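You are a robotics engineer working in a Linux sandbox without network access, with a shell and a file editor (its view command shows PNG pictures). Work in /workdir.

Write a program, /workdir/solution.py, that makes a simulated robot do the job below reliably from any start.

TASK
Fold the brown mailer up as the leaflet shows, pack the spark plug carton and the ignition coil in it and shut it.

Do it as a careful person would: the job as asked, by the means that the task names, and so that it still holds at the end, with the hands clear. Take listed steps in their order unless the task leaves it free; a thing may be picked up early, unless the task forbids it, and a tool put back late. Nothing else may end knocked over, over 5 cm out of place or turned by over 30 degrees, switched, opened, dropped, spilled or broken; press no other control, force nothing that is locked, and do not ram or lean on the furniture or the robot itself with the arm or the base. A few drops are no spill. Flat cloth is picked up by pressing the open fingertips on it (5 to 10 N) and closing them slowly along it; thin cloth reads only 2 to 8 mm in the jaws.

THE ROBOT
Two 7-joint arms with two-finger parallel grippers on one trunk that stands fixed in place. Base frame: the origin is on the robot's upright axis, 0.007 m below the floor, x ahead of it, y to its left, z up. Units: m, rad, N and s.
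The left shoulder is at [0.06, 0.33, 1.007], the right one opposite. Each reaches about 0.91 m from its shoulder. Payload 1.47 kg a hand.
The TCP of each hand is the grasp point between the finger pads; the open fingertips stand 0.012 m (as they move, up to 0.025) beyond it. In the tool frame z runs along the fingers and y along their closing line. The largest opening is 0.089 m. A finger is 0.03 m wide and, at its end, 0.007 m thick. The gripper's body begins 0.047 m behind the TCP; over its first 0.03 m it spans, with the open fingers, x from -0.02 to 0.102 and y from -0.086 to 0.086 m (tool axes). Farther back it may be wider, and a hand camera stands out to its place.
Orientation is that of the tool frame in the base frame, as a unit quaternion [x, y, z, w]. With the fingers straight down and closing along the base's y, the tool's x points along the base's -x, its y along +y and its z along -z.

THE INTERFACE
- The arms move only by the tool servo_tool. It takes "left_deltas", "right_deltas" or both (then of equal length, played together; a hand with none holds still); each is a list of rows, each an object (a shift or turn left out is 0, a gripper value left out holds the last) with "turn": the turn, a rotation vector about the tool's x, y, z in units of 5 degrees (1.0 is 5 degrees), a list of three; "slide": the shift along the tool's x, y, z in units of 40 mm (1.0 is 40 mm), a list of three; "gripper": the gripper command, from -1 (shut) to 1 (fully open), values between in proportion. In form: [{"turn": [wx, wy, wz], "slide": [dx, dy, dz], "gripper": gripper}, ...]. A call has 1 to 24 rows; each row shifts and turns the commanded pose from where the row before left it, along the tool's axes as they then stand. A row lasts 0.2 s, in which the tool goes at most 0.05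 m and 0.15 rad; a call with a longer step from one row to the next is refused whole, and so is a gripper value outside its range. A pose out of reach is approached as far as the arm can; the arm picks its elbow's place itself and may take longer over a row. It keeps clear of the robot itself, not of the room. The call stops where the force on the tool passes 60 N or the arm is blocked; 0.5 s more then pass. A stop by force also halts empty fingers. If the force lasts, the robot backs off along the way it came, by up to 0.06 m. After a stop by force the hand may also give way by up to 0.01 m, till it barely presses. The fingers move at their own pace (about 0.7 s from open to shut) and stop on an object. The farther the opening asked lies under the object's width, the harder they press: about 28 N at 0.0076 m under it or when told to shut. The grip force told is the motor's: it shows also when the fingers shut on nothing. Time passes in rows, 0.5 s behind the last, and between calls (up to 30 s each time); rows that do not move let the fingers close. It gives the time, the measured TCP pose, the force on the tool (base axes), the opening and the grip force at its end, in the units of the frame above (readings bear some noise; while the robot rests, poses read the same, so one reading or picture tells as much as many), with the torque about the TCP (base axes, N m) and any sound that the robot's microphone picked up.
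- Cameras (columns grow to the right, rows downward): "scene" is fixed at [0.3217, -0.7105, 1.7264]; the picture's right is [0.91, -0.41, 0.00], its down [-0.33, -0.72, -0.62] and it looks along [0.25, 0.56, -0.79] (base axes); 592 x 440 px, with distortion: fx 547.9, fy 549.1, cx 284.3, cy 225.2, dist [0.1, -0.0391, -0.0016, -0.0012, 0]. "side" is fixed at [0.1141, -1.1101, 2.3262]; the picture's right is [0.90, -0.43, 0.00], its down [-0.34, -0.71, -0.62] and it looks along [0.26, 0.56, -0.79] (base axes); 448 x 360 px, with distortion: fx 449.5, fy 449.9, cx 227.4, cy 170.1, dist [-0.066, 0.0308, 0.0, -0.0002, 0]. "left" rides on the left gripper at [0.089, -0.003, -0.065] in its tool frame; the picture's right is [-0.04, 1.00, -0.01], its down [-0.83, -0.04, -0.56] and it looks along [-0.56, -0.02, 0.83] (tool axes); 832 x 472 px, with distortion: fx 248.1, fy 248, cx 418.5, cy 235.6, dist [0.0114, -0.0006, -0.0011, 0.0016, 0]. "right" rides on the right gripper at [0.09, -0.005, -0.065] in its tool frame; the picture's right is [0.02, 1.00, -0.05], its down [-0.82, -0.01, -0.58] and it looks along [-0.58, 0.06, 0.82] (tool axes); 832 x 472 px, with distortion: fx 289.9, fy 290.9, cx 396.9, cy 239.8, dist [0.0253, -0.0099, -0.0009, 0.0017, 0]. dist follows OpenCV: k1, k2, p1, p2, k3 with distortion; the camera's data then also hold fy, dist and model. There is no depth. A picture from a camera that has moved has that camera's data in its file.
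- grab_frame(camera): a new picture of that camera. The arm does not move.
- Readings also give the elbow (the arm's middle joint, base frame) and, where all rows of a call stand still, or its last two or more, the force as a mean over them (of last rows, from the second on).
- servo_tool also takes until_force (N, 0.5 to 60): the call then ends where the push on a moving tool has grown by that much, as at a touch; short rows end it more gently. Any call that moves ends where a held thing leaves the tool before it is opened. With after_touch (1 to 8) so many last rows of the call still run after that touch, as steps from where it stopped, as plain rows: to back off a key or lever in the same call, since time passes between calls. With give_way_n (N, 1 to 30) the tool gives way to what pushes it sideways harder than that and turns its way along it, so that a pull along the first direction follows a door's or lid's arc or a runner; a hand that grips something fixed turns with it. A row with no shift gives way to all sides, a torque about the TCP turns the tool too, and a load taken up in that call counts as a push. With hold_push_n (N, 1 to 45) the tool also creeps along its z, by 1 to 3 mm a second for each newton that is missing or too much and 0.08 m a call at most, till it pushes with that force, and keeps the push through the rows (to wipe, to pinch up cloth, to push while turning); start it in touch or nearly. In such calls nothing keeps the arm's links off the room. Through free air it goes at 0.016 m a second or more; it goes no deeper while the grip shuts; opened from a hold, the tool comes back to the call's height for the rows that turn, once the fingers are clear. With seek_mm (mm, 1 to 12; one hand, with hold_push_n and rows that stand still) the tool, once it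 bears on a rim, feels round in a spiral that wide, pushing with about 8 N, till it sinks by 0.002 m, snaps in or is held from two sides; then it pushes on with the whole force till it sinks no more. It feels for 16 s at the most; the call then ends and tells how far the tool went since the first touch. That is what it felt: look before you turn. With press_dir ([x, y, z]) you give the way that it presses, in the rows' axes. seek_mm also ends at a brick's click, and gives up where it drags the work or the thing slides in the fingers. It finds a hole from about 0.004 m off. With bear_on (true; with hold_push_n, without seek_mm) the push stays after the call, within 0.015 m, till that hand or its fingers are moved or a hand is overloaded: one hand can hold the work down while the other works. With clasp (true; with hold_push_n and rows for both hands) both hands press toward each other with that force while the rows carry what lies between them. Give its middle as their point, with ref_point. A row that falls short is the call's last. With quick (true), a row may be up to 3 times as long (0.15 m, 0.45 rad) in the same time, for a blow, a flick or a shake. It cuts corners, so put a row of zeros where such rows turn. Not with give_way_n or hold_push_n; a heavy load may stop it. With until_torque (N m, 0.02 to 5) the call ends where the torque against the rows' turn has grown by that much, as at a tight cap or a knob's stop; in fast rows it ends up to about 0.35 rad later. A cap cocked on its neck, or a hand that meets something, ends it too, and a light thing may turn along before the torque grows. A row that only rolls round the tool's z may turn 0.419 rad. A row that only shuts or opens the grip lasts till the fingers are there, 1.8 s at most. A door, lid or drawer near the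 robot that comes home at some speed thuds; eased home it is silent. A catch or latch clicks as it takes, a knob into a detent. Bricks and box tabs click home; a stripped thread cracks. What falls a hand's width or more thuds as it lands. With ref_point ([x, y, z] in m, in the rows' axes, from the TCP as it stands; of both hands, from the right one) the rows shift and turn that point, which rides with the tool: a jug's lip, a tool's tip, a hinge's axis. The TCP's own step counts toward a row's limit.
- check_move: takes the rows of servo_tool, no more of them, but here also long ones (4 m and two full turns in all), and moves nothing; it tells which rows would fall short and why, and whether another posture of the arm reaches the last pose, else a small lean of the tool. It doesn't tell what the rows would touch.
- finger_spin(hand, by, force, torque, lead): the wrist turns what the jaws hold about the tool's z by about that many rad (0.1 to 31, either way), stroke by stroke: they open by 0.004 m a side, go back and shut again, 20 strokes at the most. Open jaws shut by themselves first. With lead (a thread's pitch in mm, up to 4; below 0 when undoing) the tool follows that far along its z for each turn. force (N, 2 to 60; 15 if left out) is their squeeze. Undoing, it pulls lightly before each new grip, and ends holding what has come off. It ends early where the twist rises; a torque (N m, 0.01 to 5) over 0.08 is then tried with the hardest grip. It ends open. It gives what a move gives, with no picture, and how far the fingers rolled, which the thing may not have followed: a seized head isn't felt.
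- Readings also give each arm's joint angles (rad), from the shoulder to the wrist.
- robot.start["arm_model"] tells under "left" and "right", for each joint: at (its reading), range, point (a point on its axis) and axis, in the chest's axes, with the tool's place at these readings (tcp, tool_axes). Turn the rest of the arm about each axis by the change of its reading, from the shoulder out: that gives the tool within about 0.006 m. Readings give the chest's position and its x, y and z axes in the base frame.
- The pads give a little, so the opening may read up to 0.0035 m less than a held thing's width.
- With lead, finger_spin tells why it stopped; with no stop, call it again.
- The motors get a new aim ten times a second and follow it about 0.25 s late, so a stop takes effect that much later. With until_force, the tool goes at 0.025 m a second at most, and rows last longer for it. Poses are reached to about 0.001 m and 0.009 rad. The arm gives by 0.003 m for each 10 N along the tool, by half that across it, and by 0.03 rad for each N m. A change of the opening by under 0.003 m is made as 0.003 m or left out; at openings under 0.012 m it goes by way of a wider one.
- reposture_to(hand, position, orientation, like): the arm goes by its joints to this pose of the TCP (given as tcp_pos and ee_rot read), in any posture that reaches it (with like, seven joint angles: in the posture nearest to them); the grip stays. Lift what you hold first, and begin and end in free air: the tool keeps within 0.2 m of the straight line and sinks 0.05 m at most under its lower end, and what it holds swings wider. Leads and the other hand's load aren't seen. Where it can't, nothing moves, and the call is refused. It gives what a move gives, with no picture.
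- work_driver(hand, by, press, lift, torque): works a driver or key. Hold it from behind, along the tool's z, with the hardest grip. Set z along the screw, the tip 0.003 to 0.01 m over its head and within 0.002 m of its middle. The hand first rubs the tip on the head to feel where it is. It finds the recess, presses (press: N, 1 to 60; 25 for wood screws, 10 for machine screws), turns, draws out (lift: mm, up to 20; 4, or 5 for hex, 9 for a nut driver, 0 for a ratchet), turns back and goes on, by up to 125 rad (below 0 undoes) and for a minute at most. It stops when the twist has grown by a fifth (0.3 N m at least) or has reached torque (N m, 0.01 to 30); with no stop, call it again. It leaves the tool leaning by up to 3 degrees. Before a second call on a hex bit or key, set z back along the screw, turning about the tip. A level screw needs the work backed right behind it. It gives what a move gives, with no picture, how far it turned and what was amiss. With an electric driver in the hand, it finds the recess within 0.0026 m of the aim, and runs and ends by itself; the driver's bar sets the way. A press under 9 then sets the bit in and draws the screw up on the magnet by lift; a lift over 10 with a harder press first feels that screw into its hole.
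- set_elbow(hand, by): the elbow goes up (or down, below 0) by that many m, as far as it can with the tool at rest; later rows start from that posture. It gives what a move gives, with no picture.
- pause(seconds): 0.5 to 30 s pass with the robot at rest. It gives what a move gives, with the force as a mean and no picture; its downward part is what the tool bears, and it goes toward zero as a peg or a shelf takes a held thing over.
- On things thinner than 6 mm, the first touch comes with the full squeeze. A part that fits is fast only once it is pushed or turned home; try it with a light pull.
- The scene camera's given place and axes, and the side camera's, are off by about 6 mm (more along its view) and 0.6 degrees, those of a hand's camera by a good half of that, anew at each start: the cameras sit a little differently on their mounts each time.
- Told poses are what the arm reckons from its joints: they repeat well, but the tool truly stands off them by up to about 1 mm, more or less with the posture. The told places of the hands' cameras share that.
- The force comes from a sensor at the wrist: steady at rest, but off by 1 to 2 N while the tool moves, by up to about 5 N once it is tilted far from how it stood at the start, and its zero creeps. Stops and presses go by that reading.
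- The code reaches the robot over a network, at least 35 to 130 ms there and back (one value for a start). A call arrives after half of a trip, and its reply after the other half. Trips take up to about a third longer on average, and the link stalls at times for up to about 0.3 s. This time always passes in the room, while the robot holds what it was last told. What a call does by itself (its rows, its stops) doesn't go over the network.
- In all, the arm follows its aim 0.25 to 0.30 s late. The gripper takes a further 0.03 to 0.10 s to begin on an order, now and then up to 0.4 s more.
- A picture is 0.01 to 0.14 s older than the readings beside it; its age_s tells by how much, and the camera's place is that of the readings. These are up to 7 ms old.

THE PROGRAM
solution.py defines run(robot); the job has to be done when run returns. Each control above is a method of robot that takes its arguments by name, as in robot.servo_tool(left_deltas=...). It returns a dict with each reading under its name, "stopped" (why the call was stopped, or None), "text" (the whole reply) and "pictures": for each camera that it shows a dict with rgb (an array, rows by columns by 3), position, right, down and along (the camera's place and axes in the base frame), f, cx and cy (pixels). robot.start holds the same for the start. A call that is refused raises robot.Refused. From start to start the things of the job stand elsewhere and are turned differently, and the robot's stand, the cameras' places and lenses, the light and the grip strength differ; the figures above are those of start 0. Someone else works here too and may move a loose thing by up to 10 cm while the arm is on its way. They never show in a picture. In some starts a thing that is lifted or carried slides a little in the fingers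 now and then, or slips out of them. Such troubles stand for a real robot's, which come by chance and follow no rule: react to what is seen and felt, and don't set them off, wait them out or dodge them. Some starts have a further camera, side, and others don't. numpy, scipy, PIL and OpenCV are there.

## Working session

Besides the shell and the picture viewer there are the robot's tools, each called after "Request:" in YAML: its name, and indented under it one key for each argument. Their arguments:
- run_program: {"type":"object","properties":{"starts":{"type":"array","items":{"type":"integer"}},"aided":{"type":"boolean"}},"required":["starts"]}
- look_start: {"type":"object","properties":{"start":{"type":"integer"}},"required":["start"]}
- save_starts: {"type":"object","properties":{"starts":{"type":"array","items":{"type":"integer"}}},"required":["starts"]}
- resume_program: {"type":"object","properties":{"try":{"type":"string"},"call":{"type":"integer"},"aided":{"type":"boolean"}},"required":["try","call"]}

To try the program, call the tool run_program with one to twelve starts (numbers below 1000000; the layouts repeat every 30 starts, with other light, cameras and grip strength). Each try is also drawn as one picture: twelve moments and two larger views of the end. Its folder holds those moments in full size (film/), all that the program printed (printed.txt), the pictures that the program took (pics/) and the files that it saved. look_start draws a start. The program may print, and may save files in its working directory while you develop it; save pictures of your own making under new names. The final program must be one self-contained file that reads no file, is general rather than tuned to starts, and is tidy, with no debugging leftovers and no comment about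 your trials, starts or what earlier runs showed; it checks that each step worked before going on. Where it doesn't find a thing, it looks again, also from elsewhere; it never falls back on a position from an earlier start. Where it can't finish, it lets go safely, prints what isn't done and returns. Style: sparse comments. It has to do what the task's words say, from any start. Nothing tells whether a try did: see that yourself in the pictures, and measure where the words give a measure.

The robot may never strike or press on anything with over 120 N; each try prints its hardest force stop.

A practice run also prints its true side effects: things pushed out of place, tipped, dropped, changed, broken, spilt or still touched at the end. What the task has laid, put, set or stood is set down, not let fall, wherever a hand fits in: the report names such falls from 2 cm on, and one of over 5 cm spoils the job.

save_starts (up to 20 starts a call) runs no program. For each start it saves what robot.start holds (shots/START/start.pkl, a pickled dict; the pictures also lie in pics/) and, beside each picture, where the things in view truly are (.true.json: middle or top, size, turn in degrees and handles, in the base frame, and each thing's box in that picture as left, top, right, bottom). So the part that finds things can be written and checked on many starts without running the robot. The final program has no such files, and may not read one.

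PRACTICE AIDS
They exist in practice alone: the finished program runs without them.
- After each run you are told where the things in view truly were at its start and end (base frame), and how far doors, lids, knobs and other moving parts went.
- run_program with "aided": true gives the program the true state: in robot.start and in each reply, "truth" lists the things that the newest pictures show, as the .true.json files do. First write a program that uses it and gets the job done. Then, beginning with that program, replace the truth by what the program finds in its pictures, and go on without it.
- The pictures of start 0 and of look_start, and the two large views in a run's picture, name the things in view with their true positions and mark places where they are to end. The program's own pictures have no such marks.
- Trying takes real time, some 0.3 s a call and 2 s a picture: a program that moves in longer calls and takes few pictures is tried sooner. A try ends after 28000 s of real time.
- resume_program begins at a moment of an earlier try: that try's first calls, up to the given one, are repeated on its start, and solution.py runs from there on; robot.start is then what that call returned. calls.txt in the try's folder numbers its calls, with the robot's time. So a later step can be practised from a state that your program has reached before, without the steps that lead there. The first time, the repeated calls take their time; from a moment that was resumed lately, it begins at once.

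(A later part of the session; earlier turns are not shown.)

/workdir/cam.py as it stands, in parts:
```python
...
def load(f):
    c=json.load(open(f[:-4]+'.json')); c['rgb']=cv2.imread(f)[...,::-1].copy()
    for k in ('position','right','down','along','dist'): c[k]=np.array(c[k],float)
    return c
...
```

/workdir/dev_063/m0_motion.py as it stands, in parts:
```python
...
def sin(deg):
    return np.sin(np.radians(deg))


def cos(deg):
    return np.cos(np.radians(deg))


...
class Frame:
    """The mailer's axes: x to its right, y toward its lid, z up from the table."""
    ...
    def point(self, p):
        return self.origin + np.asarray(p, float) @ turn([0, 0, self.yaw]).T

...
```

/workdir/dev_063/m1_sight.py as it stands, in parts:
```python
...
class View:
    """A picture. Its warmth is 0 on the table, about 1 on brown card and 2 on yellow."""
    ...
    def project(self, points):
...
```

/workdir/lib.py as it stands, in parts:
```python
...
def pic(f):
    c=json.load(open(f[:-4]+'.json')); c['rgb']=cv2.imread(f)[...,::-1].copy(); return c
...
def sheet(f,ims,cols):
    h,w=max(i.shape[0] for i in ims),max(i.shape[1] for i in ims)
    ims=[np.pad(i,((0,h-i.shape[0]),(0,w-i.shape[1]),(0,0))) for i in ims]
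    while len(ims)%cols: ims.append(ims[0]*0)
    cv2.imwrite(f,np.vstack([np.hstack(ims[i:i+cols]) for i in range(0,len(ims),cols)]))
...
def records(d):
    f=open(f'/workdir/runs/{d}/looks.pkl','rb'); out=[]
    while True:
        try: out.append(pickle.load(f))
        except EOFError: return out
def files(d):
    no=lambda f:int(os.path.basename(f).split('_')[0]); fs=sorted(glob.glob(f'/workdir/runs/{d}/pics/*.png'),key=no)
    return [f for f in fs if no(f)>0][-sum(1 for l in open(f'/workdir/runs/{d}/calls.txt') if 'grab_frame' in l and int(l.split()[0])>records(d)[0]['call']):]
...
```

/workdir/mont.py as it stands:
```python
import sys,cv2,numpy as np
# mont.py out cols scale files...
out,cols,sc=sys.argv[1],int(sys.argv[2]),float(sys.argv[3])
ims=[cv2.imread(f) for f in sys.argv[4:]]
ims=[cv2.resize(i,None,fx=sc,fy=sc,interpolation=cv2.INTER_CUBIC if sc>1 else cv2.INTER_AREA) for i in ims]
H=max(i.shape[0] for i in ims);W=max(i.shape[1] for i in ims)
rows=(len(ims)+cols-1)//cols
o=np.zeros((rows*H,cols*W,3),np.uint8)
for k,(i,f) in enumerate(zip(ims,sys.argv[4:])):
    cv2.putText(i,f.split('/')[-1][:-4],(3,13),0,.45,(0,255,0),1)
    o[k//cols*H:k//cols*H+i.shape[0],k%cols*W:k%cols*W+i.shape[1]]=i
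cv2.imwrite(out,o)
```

```bash
cd /workdir; ls; ls runs 2>/dev/null | tail -5
```

```text
__pycache__
cam.py
dev
dev_049
dev_051
dev_053
dev_054
dev_063
ed.py
final.py
geo.py
last.sh
layouts.pkl
lg.py
lib.py
ll.sh
mk.py
mont.py
pics
pics.py
plan_view.py
runs
shots
solution.py
start0
summ.py
t_aside.py
t_find.py
t_ik.py
t_in.py
t_items.py
t_k23.py
t_kin.py
t_lid.py
t_look.py
t_map.py
t_meas.py
t_plan.py
t_sharp.py
t_surv.py
t_tab.py
t_warm.py
tr.sh
063_start140
063_start143
063_start146
063_start148
063_start149
```

```bash
cd /workdir; ls runs/063_start140 runs/063_start140/film; ls shots/3 shots/3/pics; cat mk.py; cat lg.py
```

```text
o to x=42 first.
runs/063_start140:
calls.txt
film
film.png
log.txt
looks.pkl
pics
printed.txt
solution.py
trace.txt

runs/063_start140/film:
00_0s.png
01_53s.png
02_87s.png
03_146s.png
04_239s.png
05_341s.png
06_516s.png
07_629s.png
08_761s.png
09_868s.png
10_1015s.png
11_1173s.png
shots/3:
pics
start.pkl

shots/3/pics:
000_left.json
000_left.png
000_left.true.json
000_right.json
000_right.png
000_right.true.json
000_scene.json
000_scene.png
000_scene.true.json
000_side.json
000_side.png
000_side.true.json
"""mk.py main [until] [run:stage[:attempt] ...]: builds a development solution.py"""
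import sys,pickle,py_compile,glob
main=sys.argv[1]; until=int(sys.argv[2]) if len(sys.argv)>2 else 99; res=[]
def records(d):
    f=open(d+'/looks.pkl','rb')
    while True:
        try: yield pickle.load(f)
        except EOFError: return
for a in sys.argv[3:]:
    d,k,n=(a+':0').split(':')[:3]
    r=[r for r in records('runs/'+d) if r['kind']=='stage' and r['k']==int(k)][int(n)]
    res.append({k:r[k] for k in ('call','k','after')}); print('resume',d,'call',r['call'])
s=''.join(open(f'dev/{f}.py').read() for f in ('m0_motion','m1_sight','m1b_push','m2_bench','m3_fold','m4_run','dbg'))
open('solution.py','w').write(s+f'RESUMES = {res!r}\nRESUME = {{}}\nUNTIL = {until}\n'+open(f'dev/{main}.py').read()); py_compile.compile('solution.py',doraise=True)
"""lg.py [n|dirs]: compact logs; hides good looks (V=1 shows more)"""
import sys,glob,re,os
a=sys.argv[1:] or ['1']; V=os.environ.get('V')
ds=sorted(glob.glob('/workdir/runs/%03d_*'%int(a[0]))) if a[0].isdigit() else ['/workdir/runs/'+d for d in a]
os.system('date +%T')
for d in ds:
    print('\n==',d[14:],end=' ')
    for l in open(d+'/log.txt'):
        l=l.strip(); m=re.match(r'look (\d+) (\d+)/(\d+) \d+ off \[(.*?)\] (\S+)',l)
        if m:
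            o=[abs(float(x)) for x in m[4].split(',')+[m[5]]]
            if max(o[0],o[1]-4*(o[2]>10),o[3])<3 and int(m[3])<15 and int(m[2])>40: continue
            l=l[:l.index(']')+6]
        if not V and (l.startswith(('plan','holds','table','item','grip','front over','b92','b120','back over','side up','dragged','wing over','lid 72')) ): continue
        if 'click' in l: print('ck%d'%l.count('click'),end=' ')
        elif l.startswith('measure'): print(l[8:],end=' ')
        elif l.startswith('STAGE'): w=l.split(); print(f'S{w[1]}'+(f' c{w[-3]}' if V else ''),end=' ')
        else: print('|',re.sub(r"[\[\]',()]",'',l)[:200],end=' | ')
```

```bash
cd /workdir && python3 - <<'E'
import json
d=json.load(open('shots/3/pics/000_scene.true.json'))
for t in d if isinstance(d,list) else d.get('things',d):
    print({k:v for k,v in t.items()} if 'mailer ' not in t['name'] else t['name'])
E
cat cam.py
```

```text
{'name': 'brown mailer', 'centre': [0.578, -0.025, 0.743], 'size': [0.179, 0.112, 0.002], 'yaw': -144.0, 'tilt': 0, 'foot_top_z': [0.742, 0.744], 'box': [276, 201, 369, 268]}
{'name': 'spark plug carton', 'centre': [0.648, 0.195, 0.754], 'size': [0.086, 0.025, 0.025], 'yaw': -43.0, 'tilt': 0, 'foot_top_z': [0.742, 0.767], 'box': [328, 150, 361, 177]}
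brown mailer inside
{'name': 'ignition coil', 'centre': [0.523, -0.374, 0.753], 'size': [0.064, 0.044, 0.022], 'yaw': 157.0, 'tilt': 0, 'foot_top_z': [0.742, 0.764], 'box': [283, 366, 325, 401]}
brown mailer right inner wall
brown mailer front wall
brown mailer right wall top
brown mailer right outer wall
brown mailer right back ear
brown mailer right front ear
brown mailer left front ear
brown mailer right lid wing
brown mailer left outer wall
brown mailer back wall
brown mailer left wall top
brown mailer lid
import json,cv2,numpy as np
def load(f):
    c=json.load(open(f[:-4]+'.json')); c['rgb']=cv2.imread(f)[...,::-1].copy()
    for k in ('position','right','down','along','dist'): c[k]=np.array(c[k],float)
    return c
def proj(c,P):
    P=np.asarray(P,float);d=P-c['position']
    z=d@c['along'];z=np.where(z>1e-3,z,np.nan);x=d@c['right']/z;y=d@c['down']/z
    k1,k2,p1,p2,k3=c['dist'];r=x*x+y*y;r=np.where(r<5,r,np.nan);s=1+k1*r+k2*r*r+k3*r**3
    return np.stack([c['f']*(x*s+2*p1*x*y+p2*(r+2*x*x))+c['cx'],c['fy']*(y*s+p1*(r+2*y*y)+2*p2*x*y)+c['cy']],-1)
def ray(c,uv):
    K=np.array([[c['f'],0,c['cx']],[0,c['fy'],c['cy']],[0,0,1]])
    p=cv2.undistortPoints(np.array(uv,float).reshape(-1,1,2),K,c['dist']).reshape(-1,2)
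    return p[:,:1]*c['right']+p[:,1:]*c['down']+c['along']
def onz(c,uv,z):
    r=ray(c,uv);return c['position']+r*((z-c['position'][2])/r[:,2])[:,None]
def ortho(c,o,ex,ey,xr,yr,res):
    X,Y=np.meshgrid(np.arange(xr[0],xr[1],res),np.arange(yr[1],yr[0],-res))
    uv=np.nan_to_num(proj(c,np.array(o)+X[...,None]*np.array(ex)+Y[...,None]*np.array(ey)),nan=-9).astype(np.float32)
    return cv2.remap(c['rgb'],uv[...,0],uv[...,1],cv2.INTER_CUBIC)
```

View /workdir/runs/063_start140/film.png

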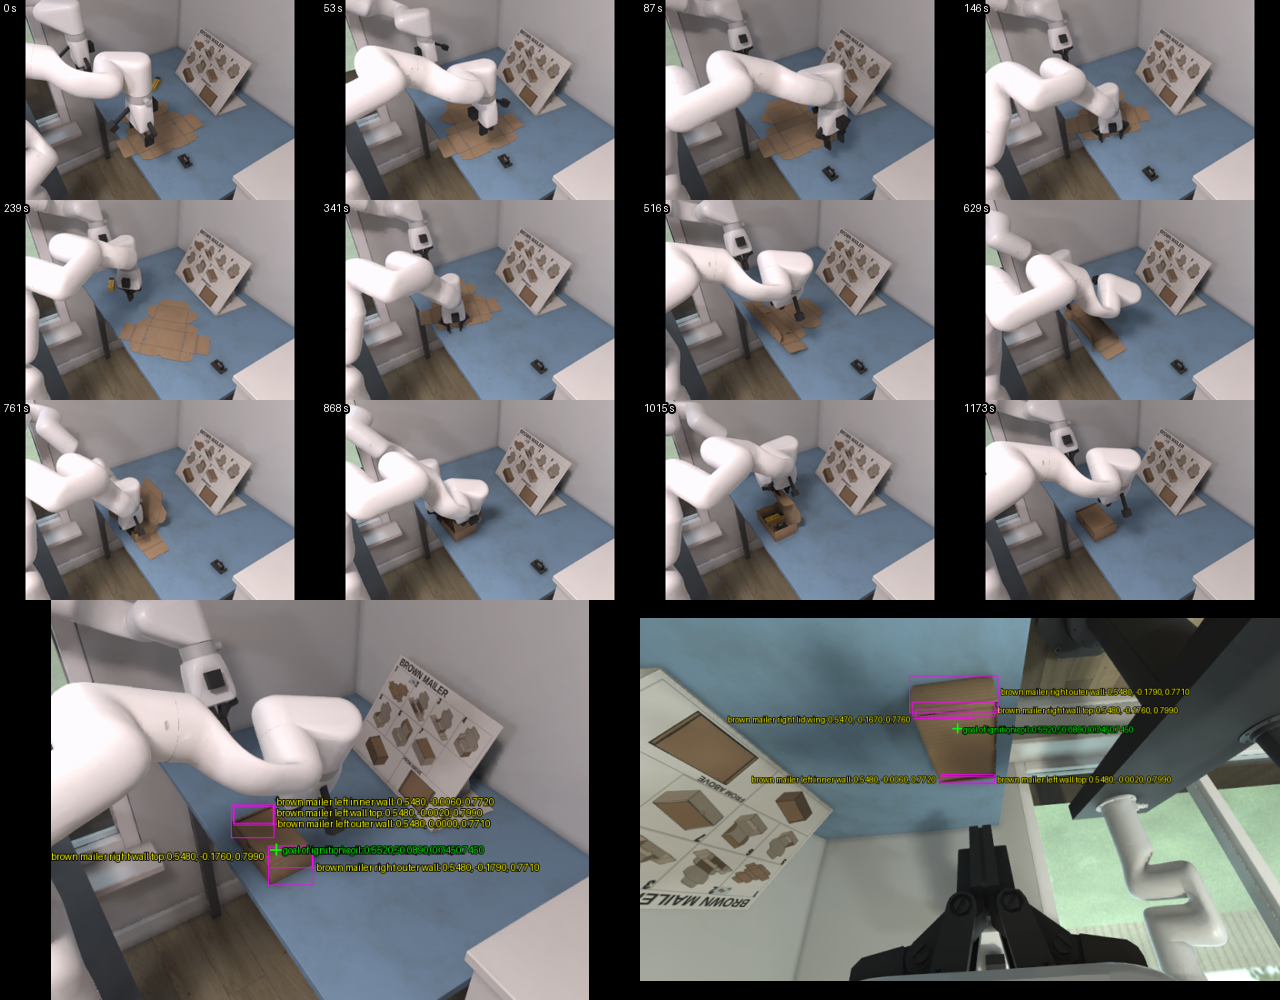

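```bash
cd /workdir && python3 - <<'E'
import json,glob,cv2,numpy as np
d=json.load(open('shots/3/pics/000_scene.true.json'))
print(type(d), [t['name'] for t in d if 'mailer' not in t['name']])
import os
fs=sorted(glob.glob('runs/063_start140/pics/*.png'))
print(len(fs), fs[:14])
E
cat pics.py; cat lib.py | head -40
```

```text
"""pics.py scale cols run:call ...: montage of the pictures taken at these calls"""
from lib import *
fs=[]
for a in sys.argv[3:]:
    d,k=a.split(':'); c0=records(d)[0]['call']
    calls=[int(l.split()[0]) for l in open(f'runs/{d}/calls.txt') if 'grab_frame' in l and int(l.split()[0])>c0]
    fs+=[files(d)[calls.index(int(c))] for c in k.split(',')]
os.system('python3 mont.py /tmp/m.png %s %s '%(sys.argv[2],sys.argv[1])+' '.join(fs))
import json,glob,os,time,sys
for f in ('m0_motion','m1_sight','m1b_push'):
    if os.path.exists(f'/workdir/dev/{f}.py'): exec(compile(open(f'/workdir/dev/{f}.py').read(),f,'exec'))
def pic(f):
    c=json.load(open(f[:-4]+'.json')); c['rgb']=cv2.imread(f)[...,::-1].copy(); return c
def draw(shapes,v,scale=1):
    im=v.picture['rgb'][...,::-1].copy(); im[np.isnan(v.bare),0]=160; im=cv2.resize(im,None,fx=scale,fy=scale)
    for m in shapes:
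        for p in m.silhouette(v)[2]: cv2.circle(im,tuple(np.int32((p+.5)*scale).tolist()),1,(0,0,255),-1)
        for p in m.edges(v,3)[2]: cv2.circle(im,tuple(np.int32((p+.5)*scale).tolist()),1,(0,255,0),-1)
    return im
def sheet(f,ims,cols):
    h,w=max(i.shape[0] for i in ims),max(i.shape[1] for i in ims)
    ims=[np.pad(i,((0,h-i.shape[0]),(0,w-i.shape[1]),(0,0))) for i in ims]
    while len(ims)%cols: ims.append(ims[0]*0)
    cv2.imwrite(f,np.vstack([np.hstack(ims[i:i+cols]) for i in range(0,len(ims),cols)]))
np.set_printoptions(precision=1,suppress=True,linewidth=170)
import pickle
def records(d):
    f=open(f'/workdir/runs/{d}/looks.pkl','rb'); out=[]
    while True:
        try: out.append(pickle.load(f))
        except EOFError: return out
def files(d):
    no=lambda f:int(os.path.basename(f).split('_')[0]); fs=sorted(glob.glob(f'/workdir/runs/{d}/pics/*.png'),key=no)
    return [f for f in fs if no(f)>0][-sum(1 for l in open(f'/workdir/runs/{d}/calls.txt') if 'grab_frame' in l and int(l.split()[0])>records(d)[0]['call']):]
def views_at(d,r,mounts=None):
    st=r['after']; fs=files(d)[r['pics']-2:r['pics']]
    return [View(pic(f),np.array((mounts or st['mounts'])[s]),st['tints'][s],st.get('spans',{}).get(s,.73),np.array(st['hands'])) for f,s in zip(fs,NAME)]
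def mailer_of(st):
    m=Mailer(); m.update(st['mailer']); return mTraceback (most recent call last):
  File "<stdin>", line 3, in <module>
TypeError: string indices must be integers, not 'str'
```

```bash
cd /workdir && cat > t_leaf.py <<'E'
from lib import *
ims=[]
for d in sorted(glob.glob('runs/063_*'))+sorted(glob.glob('runs/053_*'))[:4]:
    d=d[5:]
    rs=records(d); st=[r for r in rs if r['after']['table']][0]['after']
    T=Frame(*st['table'][:2])
    best=None
    for f in files(d)[:8]:
        c=pic(f)
        v=View(c,np.zeros(6),0,.73,[np.array([0,0,-5000.,0,0,0,0])])
        # leaflet plane, roughly
        X,U=np.meshgrid(np.arange(-330,330,1.5),np.arange(400,-30,-1.5))
        P=T.point(np.stack([X,460+U*cos(55),U*sin(55)],-1))
        uv=np.nan_to_num(v.project(P),nan=-9).astype(np.float32)
        im=cv2.remap(c['rgb'][...,::-1].copy(),uv[...,0],uv[...,1],cv2.INTER_CUBIC)
        sc=cv2.Laplacian(cv2.GaussianBlur(im,(0,0),1),cv2.CV_32F).__abs__().mean()
        if best is None or sc>best[0]: best=sc,im
    ims.append(best[1])
sheet('/tmp/m.png',ims,4)
E
python3 t_leaf.py 2>&1 | tail -3
```

```text
(no output)
```

View /tmp/m.png

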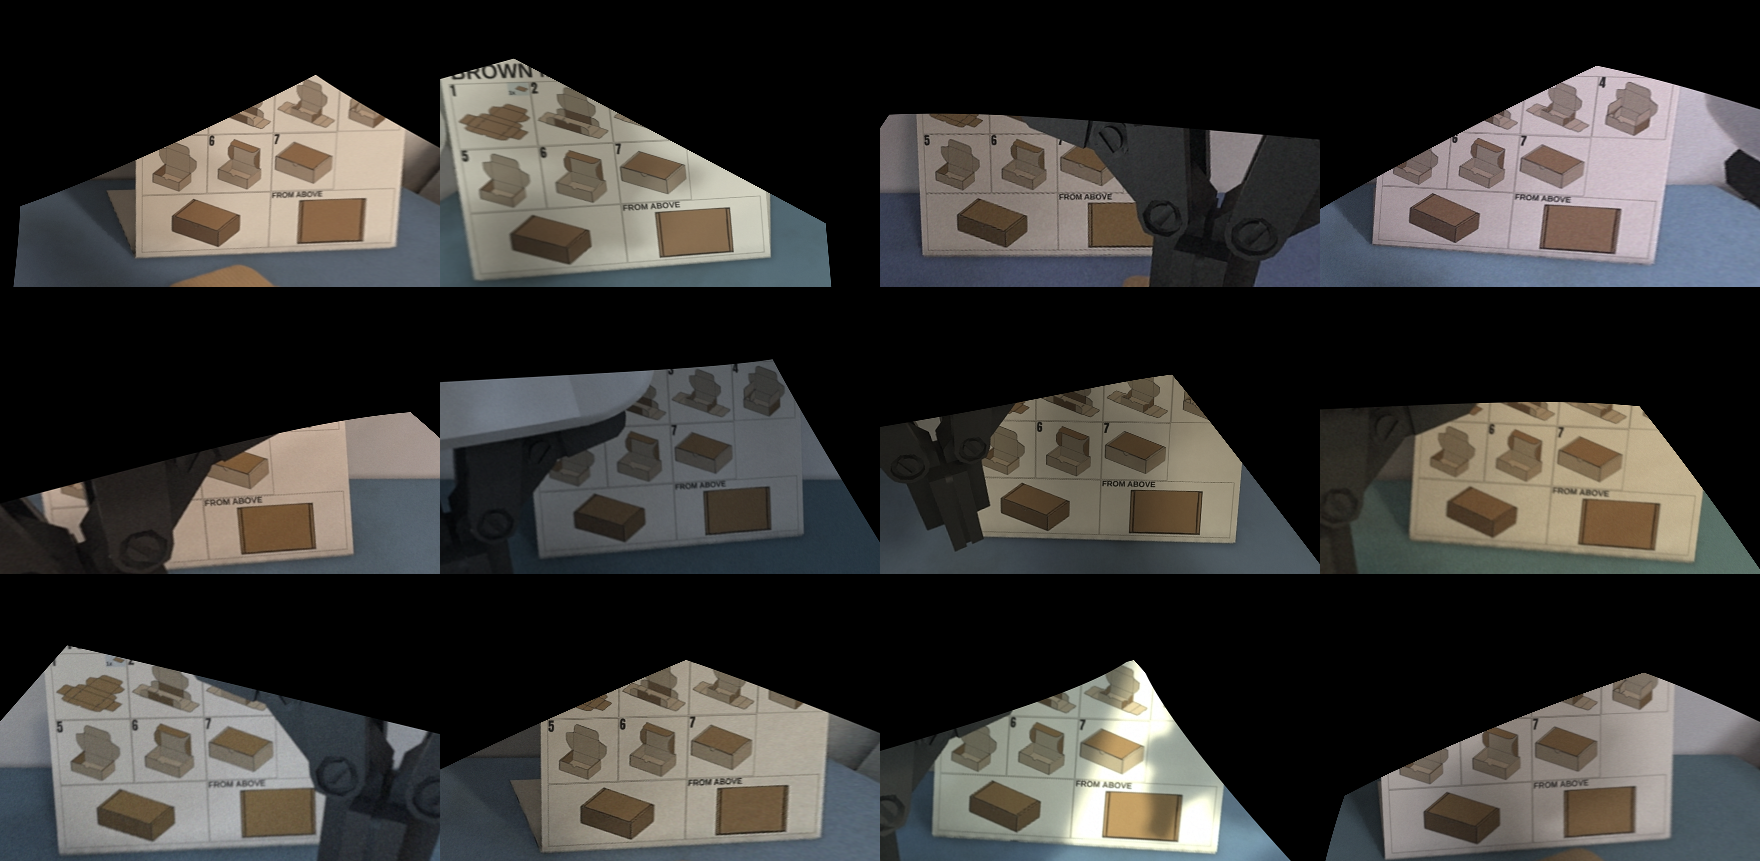

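```bash
cd /workdir && for r in 120 143 146; do echo == $r; awk '/STAGE 6/,/STAGE 8/' runs/063_start$r/log.txt | cut -c1-170; done; cat tr.sh
```

```text
== 120
STAGE 6 fold the left side wall call 296 t 480.2
   look 1 195/1 301 off [1.1, 1.4, -0.3] -0.2  
   look 1 110/1 304 off [1.7, 0.2, -0.3] 0.0  
   side up 310 off [0.7, 0.2, -0.3] 0.0  lbe=90 lfe=90 liw=7 low=90 lwt=8
   dragged 317 off [-0.3, 0.2, -0.3] 0.0  bw=84 liw=102 lwt=78
  ! 519.2 ['heard: click, click']
   pressed 321 off [-0.3, 0.2, -0.3] 0.0  bw=88 liw=96 lwt=84
   look 2 515/0 329 off [0.0, 0.1, -0.3] -0.2  
   measure low 90/90
STAGE 7 fold the right side wall call 329 t 534.9
   look 1 191/1 334 off [-0.2, 0.6, -0.3] -0.5  
   look 2 131/2 337 off [-0.6, 1.3, -0.3] -0.0  
   side up 343 off [0.4, 0.2, -0.3] -0.0  rbe=90 rfe=90 riw=8 row=90 rwt=10
   dragged 350 off [8.5, 3.9, -0.3] -0.0  riw=59 rwt=101
   pressed 354 off [11.6, 6.8, -0.3] -0.0  
   dragged 359 off [3.9, 15.1, -0.3] -5.0  riw=64 rwt=98
   pressed 363 off [13.8, 12.8, -0.3] -6.0  riw=59
   dragged 368 off [13.9, 13.8, -0.3] -6.0  rbe=93 rfe=94
   pressed 372 off [14.8, 11.7, -0.3] -7.0  rbe=89 rfe=90 riw=56
   look 33 592/1 380 off [-0.1, -0.5, -0.3] 0.2  rbe=85 rfe=87 riw=36 row=50 rwt=59
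   measure row 52/50
FAILED 380 the fold stands at 52 degrees
   failed 381 off [-0.1, -0.5, -0.3] 0.2  
STAGE 7' fold the right side wall call 383 t 623.4
   look 3 318/0 385 off [2.5, -0.8, -0.3] -0.1  
   measure row 46/50
   look 3 528/0 390 off [0.3, -0.3, -0.3] 0.1  
   measure row 52/50
   look 3 430/0 393 off [-1.4, 1.2, -0.3] -0.1  
   look 1 254/0 396 off [-1.4, 1.6, -0.3] -0.0  
   look 2 553/0 406 off [0.1, 0.9, -0.3] -0.2  
   look 3 173/0 411 off [-1.8, 0.9, -0.3] -0.6  
   look 2 131/1 414 off [-1.1, 1.3, -0.3] -0.0  
   side up 418 off [-1.1, 0.3, -0.3] -0.0  rbe=88 riw=49 row=78 rwt=68
   dragged 424 off [3.1, 4.1, -0.3] -1.0  rfe=90 riw=102 row=90 rwt=73
   pressed 428 off [8.0, 2.9, -0.3] -0.0  riw=94 rwt=77
  ! 691.0 ['heard: click, click']
   dragged 433 off [1.1, 5.2, -0.3] -2.0  riw=97 rwt=84
   look 8 589/0 441 off [0.9, 1.1, -0.3] -0.1  
   measure row 90/90
STAGE 8 pack the carton call 441 t 705.0
== 143
STAGE 6 fold the left side wall call 244 t 398.6
   look 1 244/0 249 off [0.6, 0.1, -0.2] 0.4  fw=87
   look 1 187/0 252 off [0.3, 0.3, -0.2] 0.4  fw=90
   side up 258 off [0.3, 0.3, -0.2] -0.6  lbe=90 lfe=90 liw=8 low=90 lwt=9
   dragged 265 off [-0.7, 2.2, -0.2] 0.4  bw=82 fw=87 liw=116 lwt=63
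   pressed 269 off [-3.7, 2.2, -0.2] -0.6  liw=110 lwt=67
   dragged 274 off [-0.7, 4.2, -0.2] 1.4  liw=116 lwt=63
   pressed 278 off [-19.7, 2.1, -0.2] 0.4  liw=83 lwt=73
   dragged 283 off [-1.8, 6.2, -0.2] 2.4  liw=114 lwt=66
   pressed 287 off [-26.7, 4.1, -0.2] 0.4  liw=80 low=88 lwt=69
   look 56 394/0 294 off [-1.5, 3.3, -0.2] -0.5  lbe=79 lfe=87 liw=70 low=44 lwt=43
   measure low 98/44
FAILED 294 the tabs have not clicked home
   failed 295 off [-1.5, 3.3, -0.2] -0.5  
STAGE 6' fold the left side wall call 297 t 487.5
   look 10 202/0 299 off [7.2, 0.3, -0.2] -0.1  
   measure low 50/44
   look 7 414/0 304 off [0.0, 1.0, -0.2] -0.0  
   measure low 52/44
   look 6 334/15 307 off [5.1, 1.6, -0.2] 0.3  
   look 3 189/0 310 off [6.8, 0.7, -0.2] 0.6  fw=90
   look 5 377/0 319 off [-0.3, 0.6, -0.2] -0.1  l=-0
   look 0 174/0 324 off [-0.2, 0.4, -0.2] -0.1  fw=87
   look 1 124/0 327 off [-0.1, 0.2, -0.2] 0.1  fw=90
   side up 331 off [0.9, -0.8, -0.2] 0.1  lbe=87 lfe=89 liw=74 low=80
   dragged 337 off [-1.1, 1.2, -0.2] 1.1  bw=84 fw=87 lbe=90 liw=112 low=90 lwt=68
  ! 547.2 ['heard: click, click']
   pressed 341 off [-3.1, 1.2, -0.2] 0.1  bw=87 liw=93 lwt=86
   look 5 431/0 348 off [0.2, 0.7, -0.2] -0.5  
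   measure low 90/90
STAGE 7 fold the right side wall call 348 t 560.1
   look 1 168/0 353 off [0.3, 1.0, -0.2] -0.7  
   look 1 121/0 356 off [0.8, 0.1, -0.2] 0.1  fw=90
   side up 362 off [0.7, -0.9, -0.2] 0.1  rbe=90 rfe=90 riw=8 row=90 rwt=10
  ! 595.9 ['heard: click, click']
   dragged 369 off [0.8, 1.1, -0.2] 0.1  riw=97 rwt=84
   look 2 523/0 376 off [-0.3, -0.2, -0.2] 0.1  
   measure row 92/90
STAGE 8 pack the carton call 376 t 608.6
== 146
STAGE 6 fold the left side wall call 241 t 392.4
   look 1 221/0 246 off [0.6, -0.1, 0.1] -0.1  
   look 1 157/0 249 off [0.4, -0.3, 0.1] 0.1  
   side up 255 off [1.4, 0.7, 0.1] 0.1  lbe=90 lfe=90 liw=7 low=90 lwt=8
  ! 427.0 ['heard: click, click']
   dragged 262 off [-1.5, 1.8, 0.1] 0.1  bw=88 liw=97 lwt=83
   look 4 519/0 269 off [0.2, 0.0, 0.1] -0.4  
   measure low 90/90
STAGE 7 fold the right side wall call 269 t 439.7
   look 1 303/0 274 off [-0.5, 0.9, 0.1] -0.5  
   look 0 217/1 277 off [-0.6, 1.0, 0.1] -0.7  
   side up 283 off [-1.6, 1.0, 0.1] 0.3  rbe=90 rfe=90 riw=7 row=90 rwt=9
  ! 474.6 ['heard: click, click']
   dragged 290 off [1.5, 2.8, 0.1] 0.3  riw=96 rwt=84
   look 2 609/0 297 off [0.8, 0.9, 0.1] -0.7  
   measure row 90/90
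STAGE 8 pack the carton call 297 t 487.1
awk -v a=$2 -v b=$3 '$1>=a && $1<=b' /workdir/runs/$1/trace.txt | sed 's/| el [^ ]*//; s/ tip//; s/| err/|/; s/| q [^S]*//' | cut -c1-130
```

```bash
cd /workdir && ./tr.sh 063_start120 341 355; echo; ./tr.sh 063_start120 308 322; echo; ./tr.sh 063_start143 256 279; echo; ./tr.sh 063_start146 253 263; python3 pics.py 1 2 063_start120:350,317 063_start143:265,269,274,278
```

```text
341 557.8 r 89.6 -15.4 96.6 | 0.3 -0.4 0.6 -0 0 -0 | F 0.8 1.0 0.3 | w 0.0 
344 560.8 r 64.6 -11.3 67.5 | 0.1 0.7 1.6 0 -0 -0 | F 0.6 1.3 4.2 | w 0.0 
345 564.3 l 40.1 -0.5 37.5 | 0.9 0.5 -0.4 -0 -0 0 | F -0.8 1.2 0.7 | w 0.0 
346 566.1 r 99.5 -1.0 31.7 | -0.1 0.0 -0.1 -0 0 -0 | F -0.2 0.8 0.5 | w 0.0 
347 567.6 l 58.2 -0.7 17.2 | 0.3 0.3 -0.7 -0 -0 0 | F -1.6 0.1 1.4 | w 0.0 
348 569.8 l 69.2 2.0 17.6 | -10.6 3.0 -5.3 1 -0 -1 | F -13.0 -0.0 0.0 | w 0.0 
349 572.2 l 66.5 1.6 16.4 | -4.2 2.6 11.9 -0 -0 1 | F -15.6 -9.1 20.4 | w 0.0 
351 574.0 r 103.9 -1.0 70.2 | 0.5 -0.0 -0.1 -0 -0 -0 | F -0.9 0.8 0.8 | w 0.0 
352 575.4 r 79.0 -0.6 79.2 | 1.3 0.4 -0.1 -0 -0 0 | F -0.3 1.5 1.3 | w 0.0 
353 578.1 r 74.9 -0.4 65.2 | 3.3 0.6 14.9 -0 -0 0 | F -0.2 0.4 2.4 | w 0.0 STOP 
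355 579.2 r 106.4 -1.8 75.8 | -1.2 -0.8 -0.6 -0 -0 0 | F -0.5 0.8 0.9 | w 0.0 

308 500.0 l -90.2 -15.6 95.8 | -0.9 -0.6 -0.2 0 -0 0 | F -1.4 0.8 -0.3 | w 0.0 
311 502.9 l -65.4 -11.5 70.4 | -0.9 0.5 4.5 0 -1 0 | F -4.1 -0.7 7.4 | w 0.0 
312 506.0 r -39.3 -0.7 38.0 | -0.1 0.3 0.0 0 0 0 | F -0.5 0.8 1.3 | w 0.0 
313 507.8 l -100.1 -1.1 31.2 | -0.5 -0.1 -0.5 0 0 -0 | F -1.6 1.2 -0.5 | w 0.0 
314 509.4 r -57.6 -1.0 17.5 | 0.3 0.0 -0.5 -0 0 0 | F 1.0 0.3 1.3 | w 0.0 
315 511.5 r -75.3 -0.4 19.8 | 4.5 0.6 -3.2 -0 -0 1 | F 5.2 1.2 0.0 | w 0.0 
316 513.9 r -70.1 -1.0 9.1 | 0.7 0.0 4.7 -0 -0 0 | F 3.5 -2.7 9.3 | w 0.0 
318 515.1 l -104.3 -1.5 70.3 | -0.9 -0.5 0.0 0 -0 -0 | F -1.2 1.1 -0.7 | w 0.0 
319 516.6 l -77.9 -1.3 78.8 | -0.2 -0.3 -0.5 -0 0 -0 | F -2.0 1.7 -0.9 | w 0.0 
320 519.2 l -74.8 -1.1 70.0 | -3.2 -0.1 19.6 -0 0 0 | F -1.9 1.2 1.6 | w 0.0 STOP 
322 521.0 l -107.7 -1.2 75.9 | -0.1 -0.2 -0.4 0 -0 -0 | F -1.9 1.6 -0.9 | w 0.0 

256 421.8 l -89.4 -14.6 96.0 | -0.0 0.4 -0.0 0 -0 0 | F -0.8 0.9 0.5 | w 0.0 
259 424.7 l -66.2 -11.1 70.3 | -1.6 0.9 4.4 -0 -0 0 | F -2.9 -1.8 8.4 | w 0.0 
260 429.3 r -38.8 -0.8 37.5 | 0.4 0.2 -0.4 0 0 0 | F 0.1 -1.0 1.3 | w 0.0 
261 431.1 l -99.3 -1.3 31.3 | 0.3 -0.3 -0.4 -0 0 0 | F -0.5 0.9 -0.8 | w 0.0 
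262 432.6 r -56.3 -0.1 18.3 | 1.5 0.9 0.4 0 -0 0 | F 1.7 -0.1 2.3 | w 0.0 
263 434.8 r -74.8 -0.4 15.8 | 5.1 0.5 -6.9 0 0 1 | F 5.1 0.1 -2.6 | w 0.0 
264 437.2 r -71.0 -0.0 9.6 | -0.2 1.0 5.2 -0 0 -0 | F 3.9 -3.3 7.2 | w 0.0 
266 438.2 l -103.0 -1.4 70.6 | 0.4 -0.4 0.4 -0 -0 -0 | F 0.1 0.6 -1.0 | w 0.0 
267 439.8 l -77.6 -0.9 79.2 | 0.0 0.1 -0.2 -0 0 0 | F -0.0 0.6 -0.9 | w 0.0 
268 442.3 l -73.8 0.1 70.1 | -2.2 1.1 19.7 -1 0 1 | F 0.9 0.5 1.4 | w 0.0 STOP 
270 443.7 l -109.6 -2.3 75.1 | -2.0 -1.3 -1.3 1 -0 -1 | F -0.2 0.6 -1.2 | w 0.0 
271 445.1 l -100.1 -1.2 32.2 | -0.5 -0.2 0.5 -0 0 0 | F -3.0 1.0 -0.6 | w 0.0 
272 447.7 r -77.8 2.2 24.5 | 4.2 3.1 1.9 -0 0 1 | F 8.1 -1.0 0.1 | w 0.0 
273 450.2 r -71.1 1.4 10.2 | -0.3 2.4 5.8 -0 -0 -0 | F 3.1 -0.9 1.8 | w 0.0 
275 451.4 l -102.4 -0.9 70.5 | 1.0 0.1 0.2 -0 0 0 | F 0.2 0.7 -0.9 | w 0.0 
276 452.9 l -77.4 -1.1 80.1 | 0.2 -0.1 0.7 -0 0 0 | F 0.1 0.5 -0.9 | w 0.0 
277 456.2 l -71.6 0.2 63.4 | -0.0 1.2 13.1 -1 0 -0 | F 0.0 -0.3 2.2 | w 0.0 STOP 
279 458.1 l -108.5 -1.4 75.3 | -0.9 -0.4 -1.1 0 -0 -0 | F 0.1 0.5 -1.2 | w 0.0 

253 412.9 l -90.4 -14.5 96.9 | -1.1 0.5 0.9 0 -0 -0 | F -0.2 0.2 0.7 | w 0.0 
256 415.8 l -65.7 -10.5 70.4 | -1.1 1.5 4.5 -0 -0 0 | F -1.7 -0.7 7.8 | w 0.0 
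257 418.9 r -39.7 -0.9 38.8 | -0.5 0.1 0.9 0 -0 0 | F 1.0 1.1 2.3 | w 0.0 
258 420.9 l -100.2 -0.2 31.6 | -0.6 0.8 -0.1 -0 0 0 | F 0.4 -0.2 0.2 | w 0.0 
259 422.4 r -57.8 -0.6 17.6 | 0.0 0.4 -0.3 0 -0 0 | F 2.8 1.5 -0.2 | w 0.0 
260 424.6 r -75.7 0.1 20.3 | 4.1 1.1 -2.6 -0 -0 0 | F 7.2 1.9 0.4 | w 0.0 
261 427.0 r -71.7 -0.4 8.9 | -0.9 0.6 4.5 0 -0 0 | F 3.7 -1.7 8.9 | w 0.0 
263 428.0 l -103.6 -1.6 69.9 | -0.2 -0.6 -0.4 -0 0 -0 | F 0.5 -0.4 0.4 | w 0.0 
```

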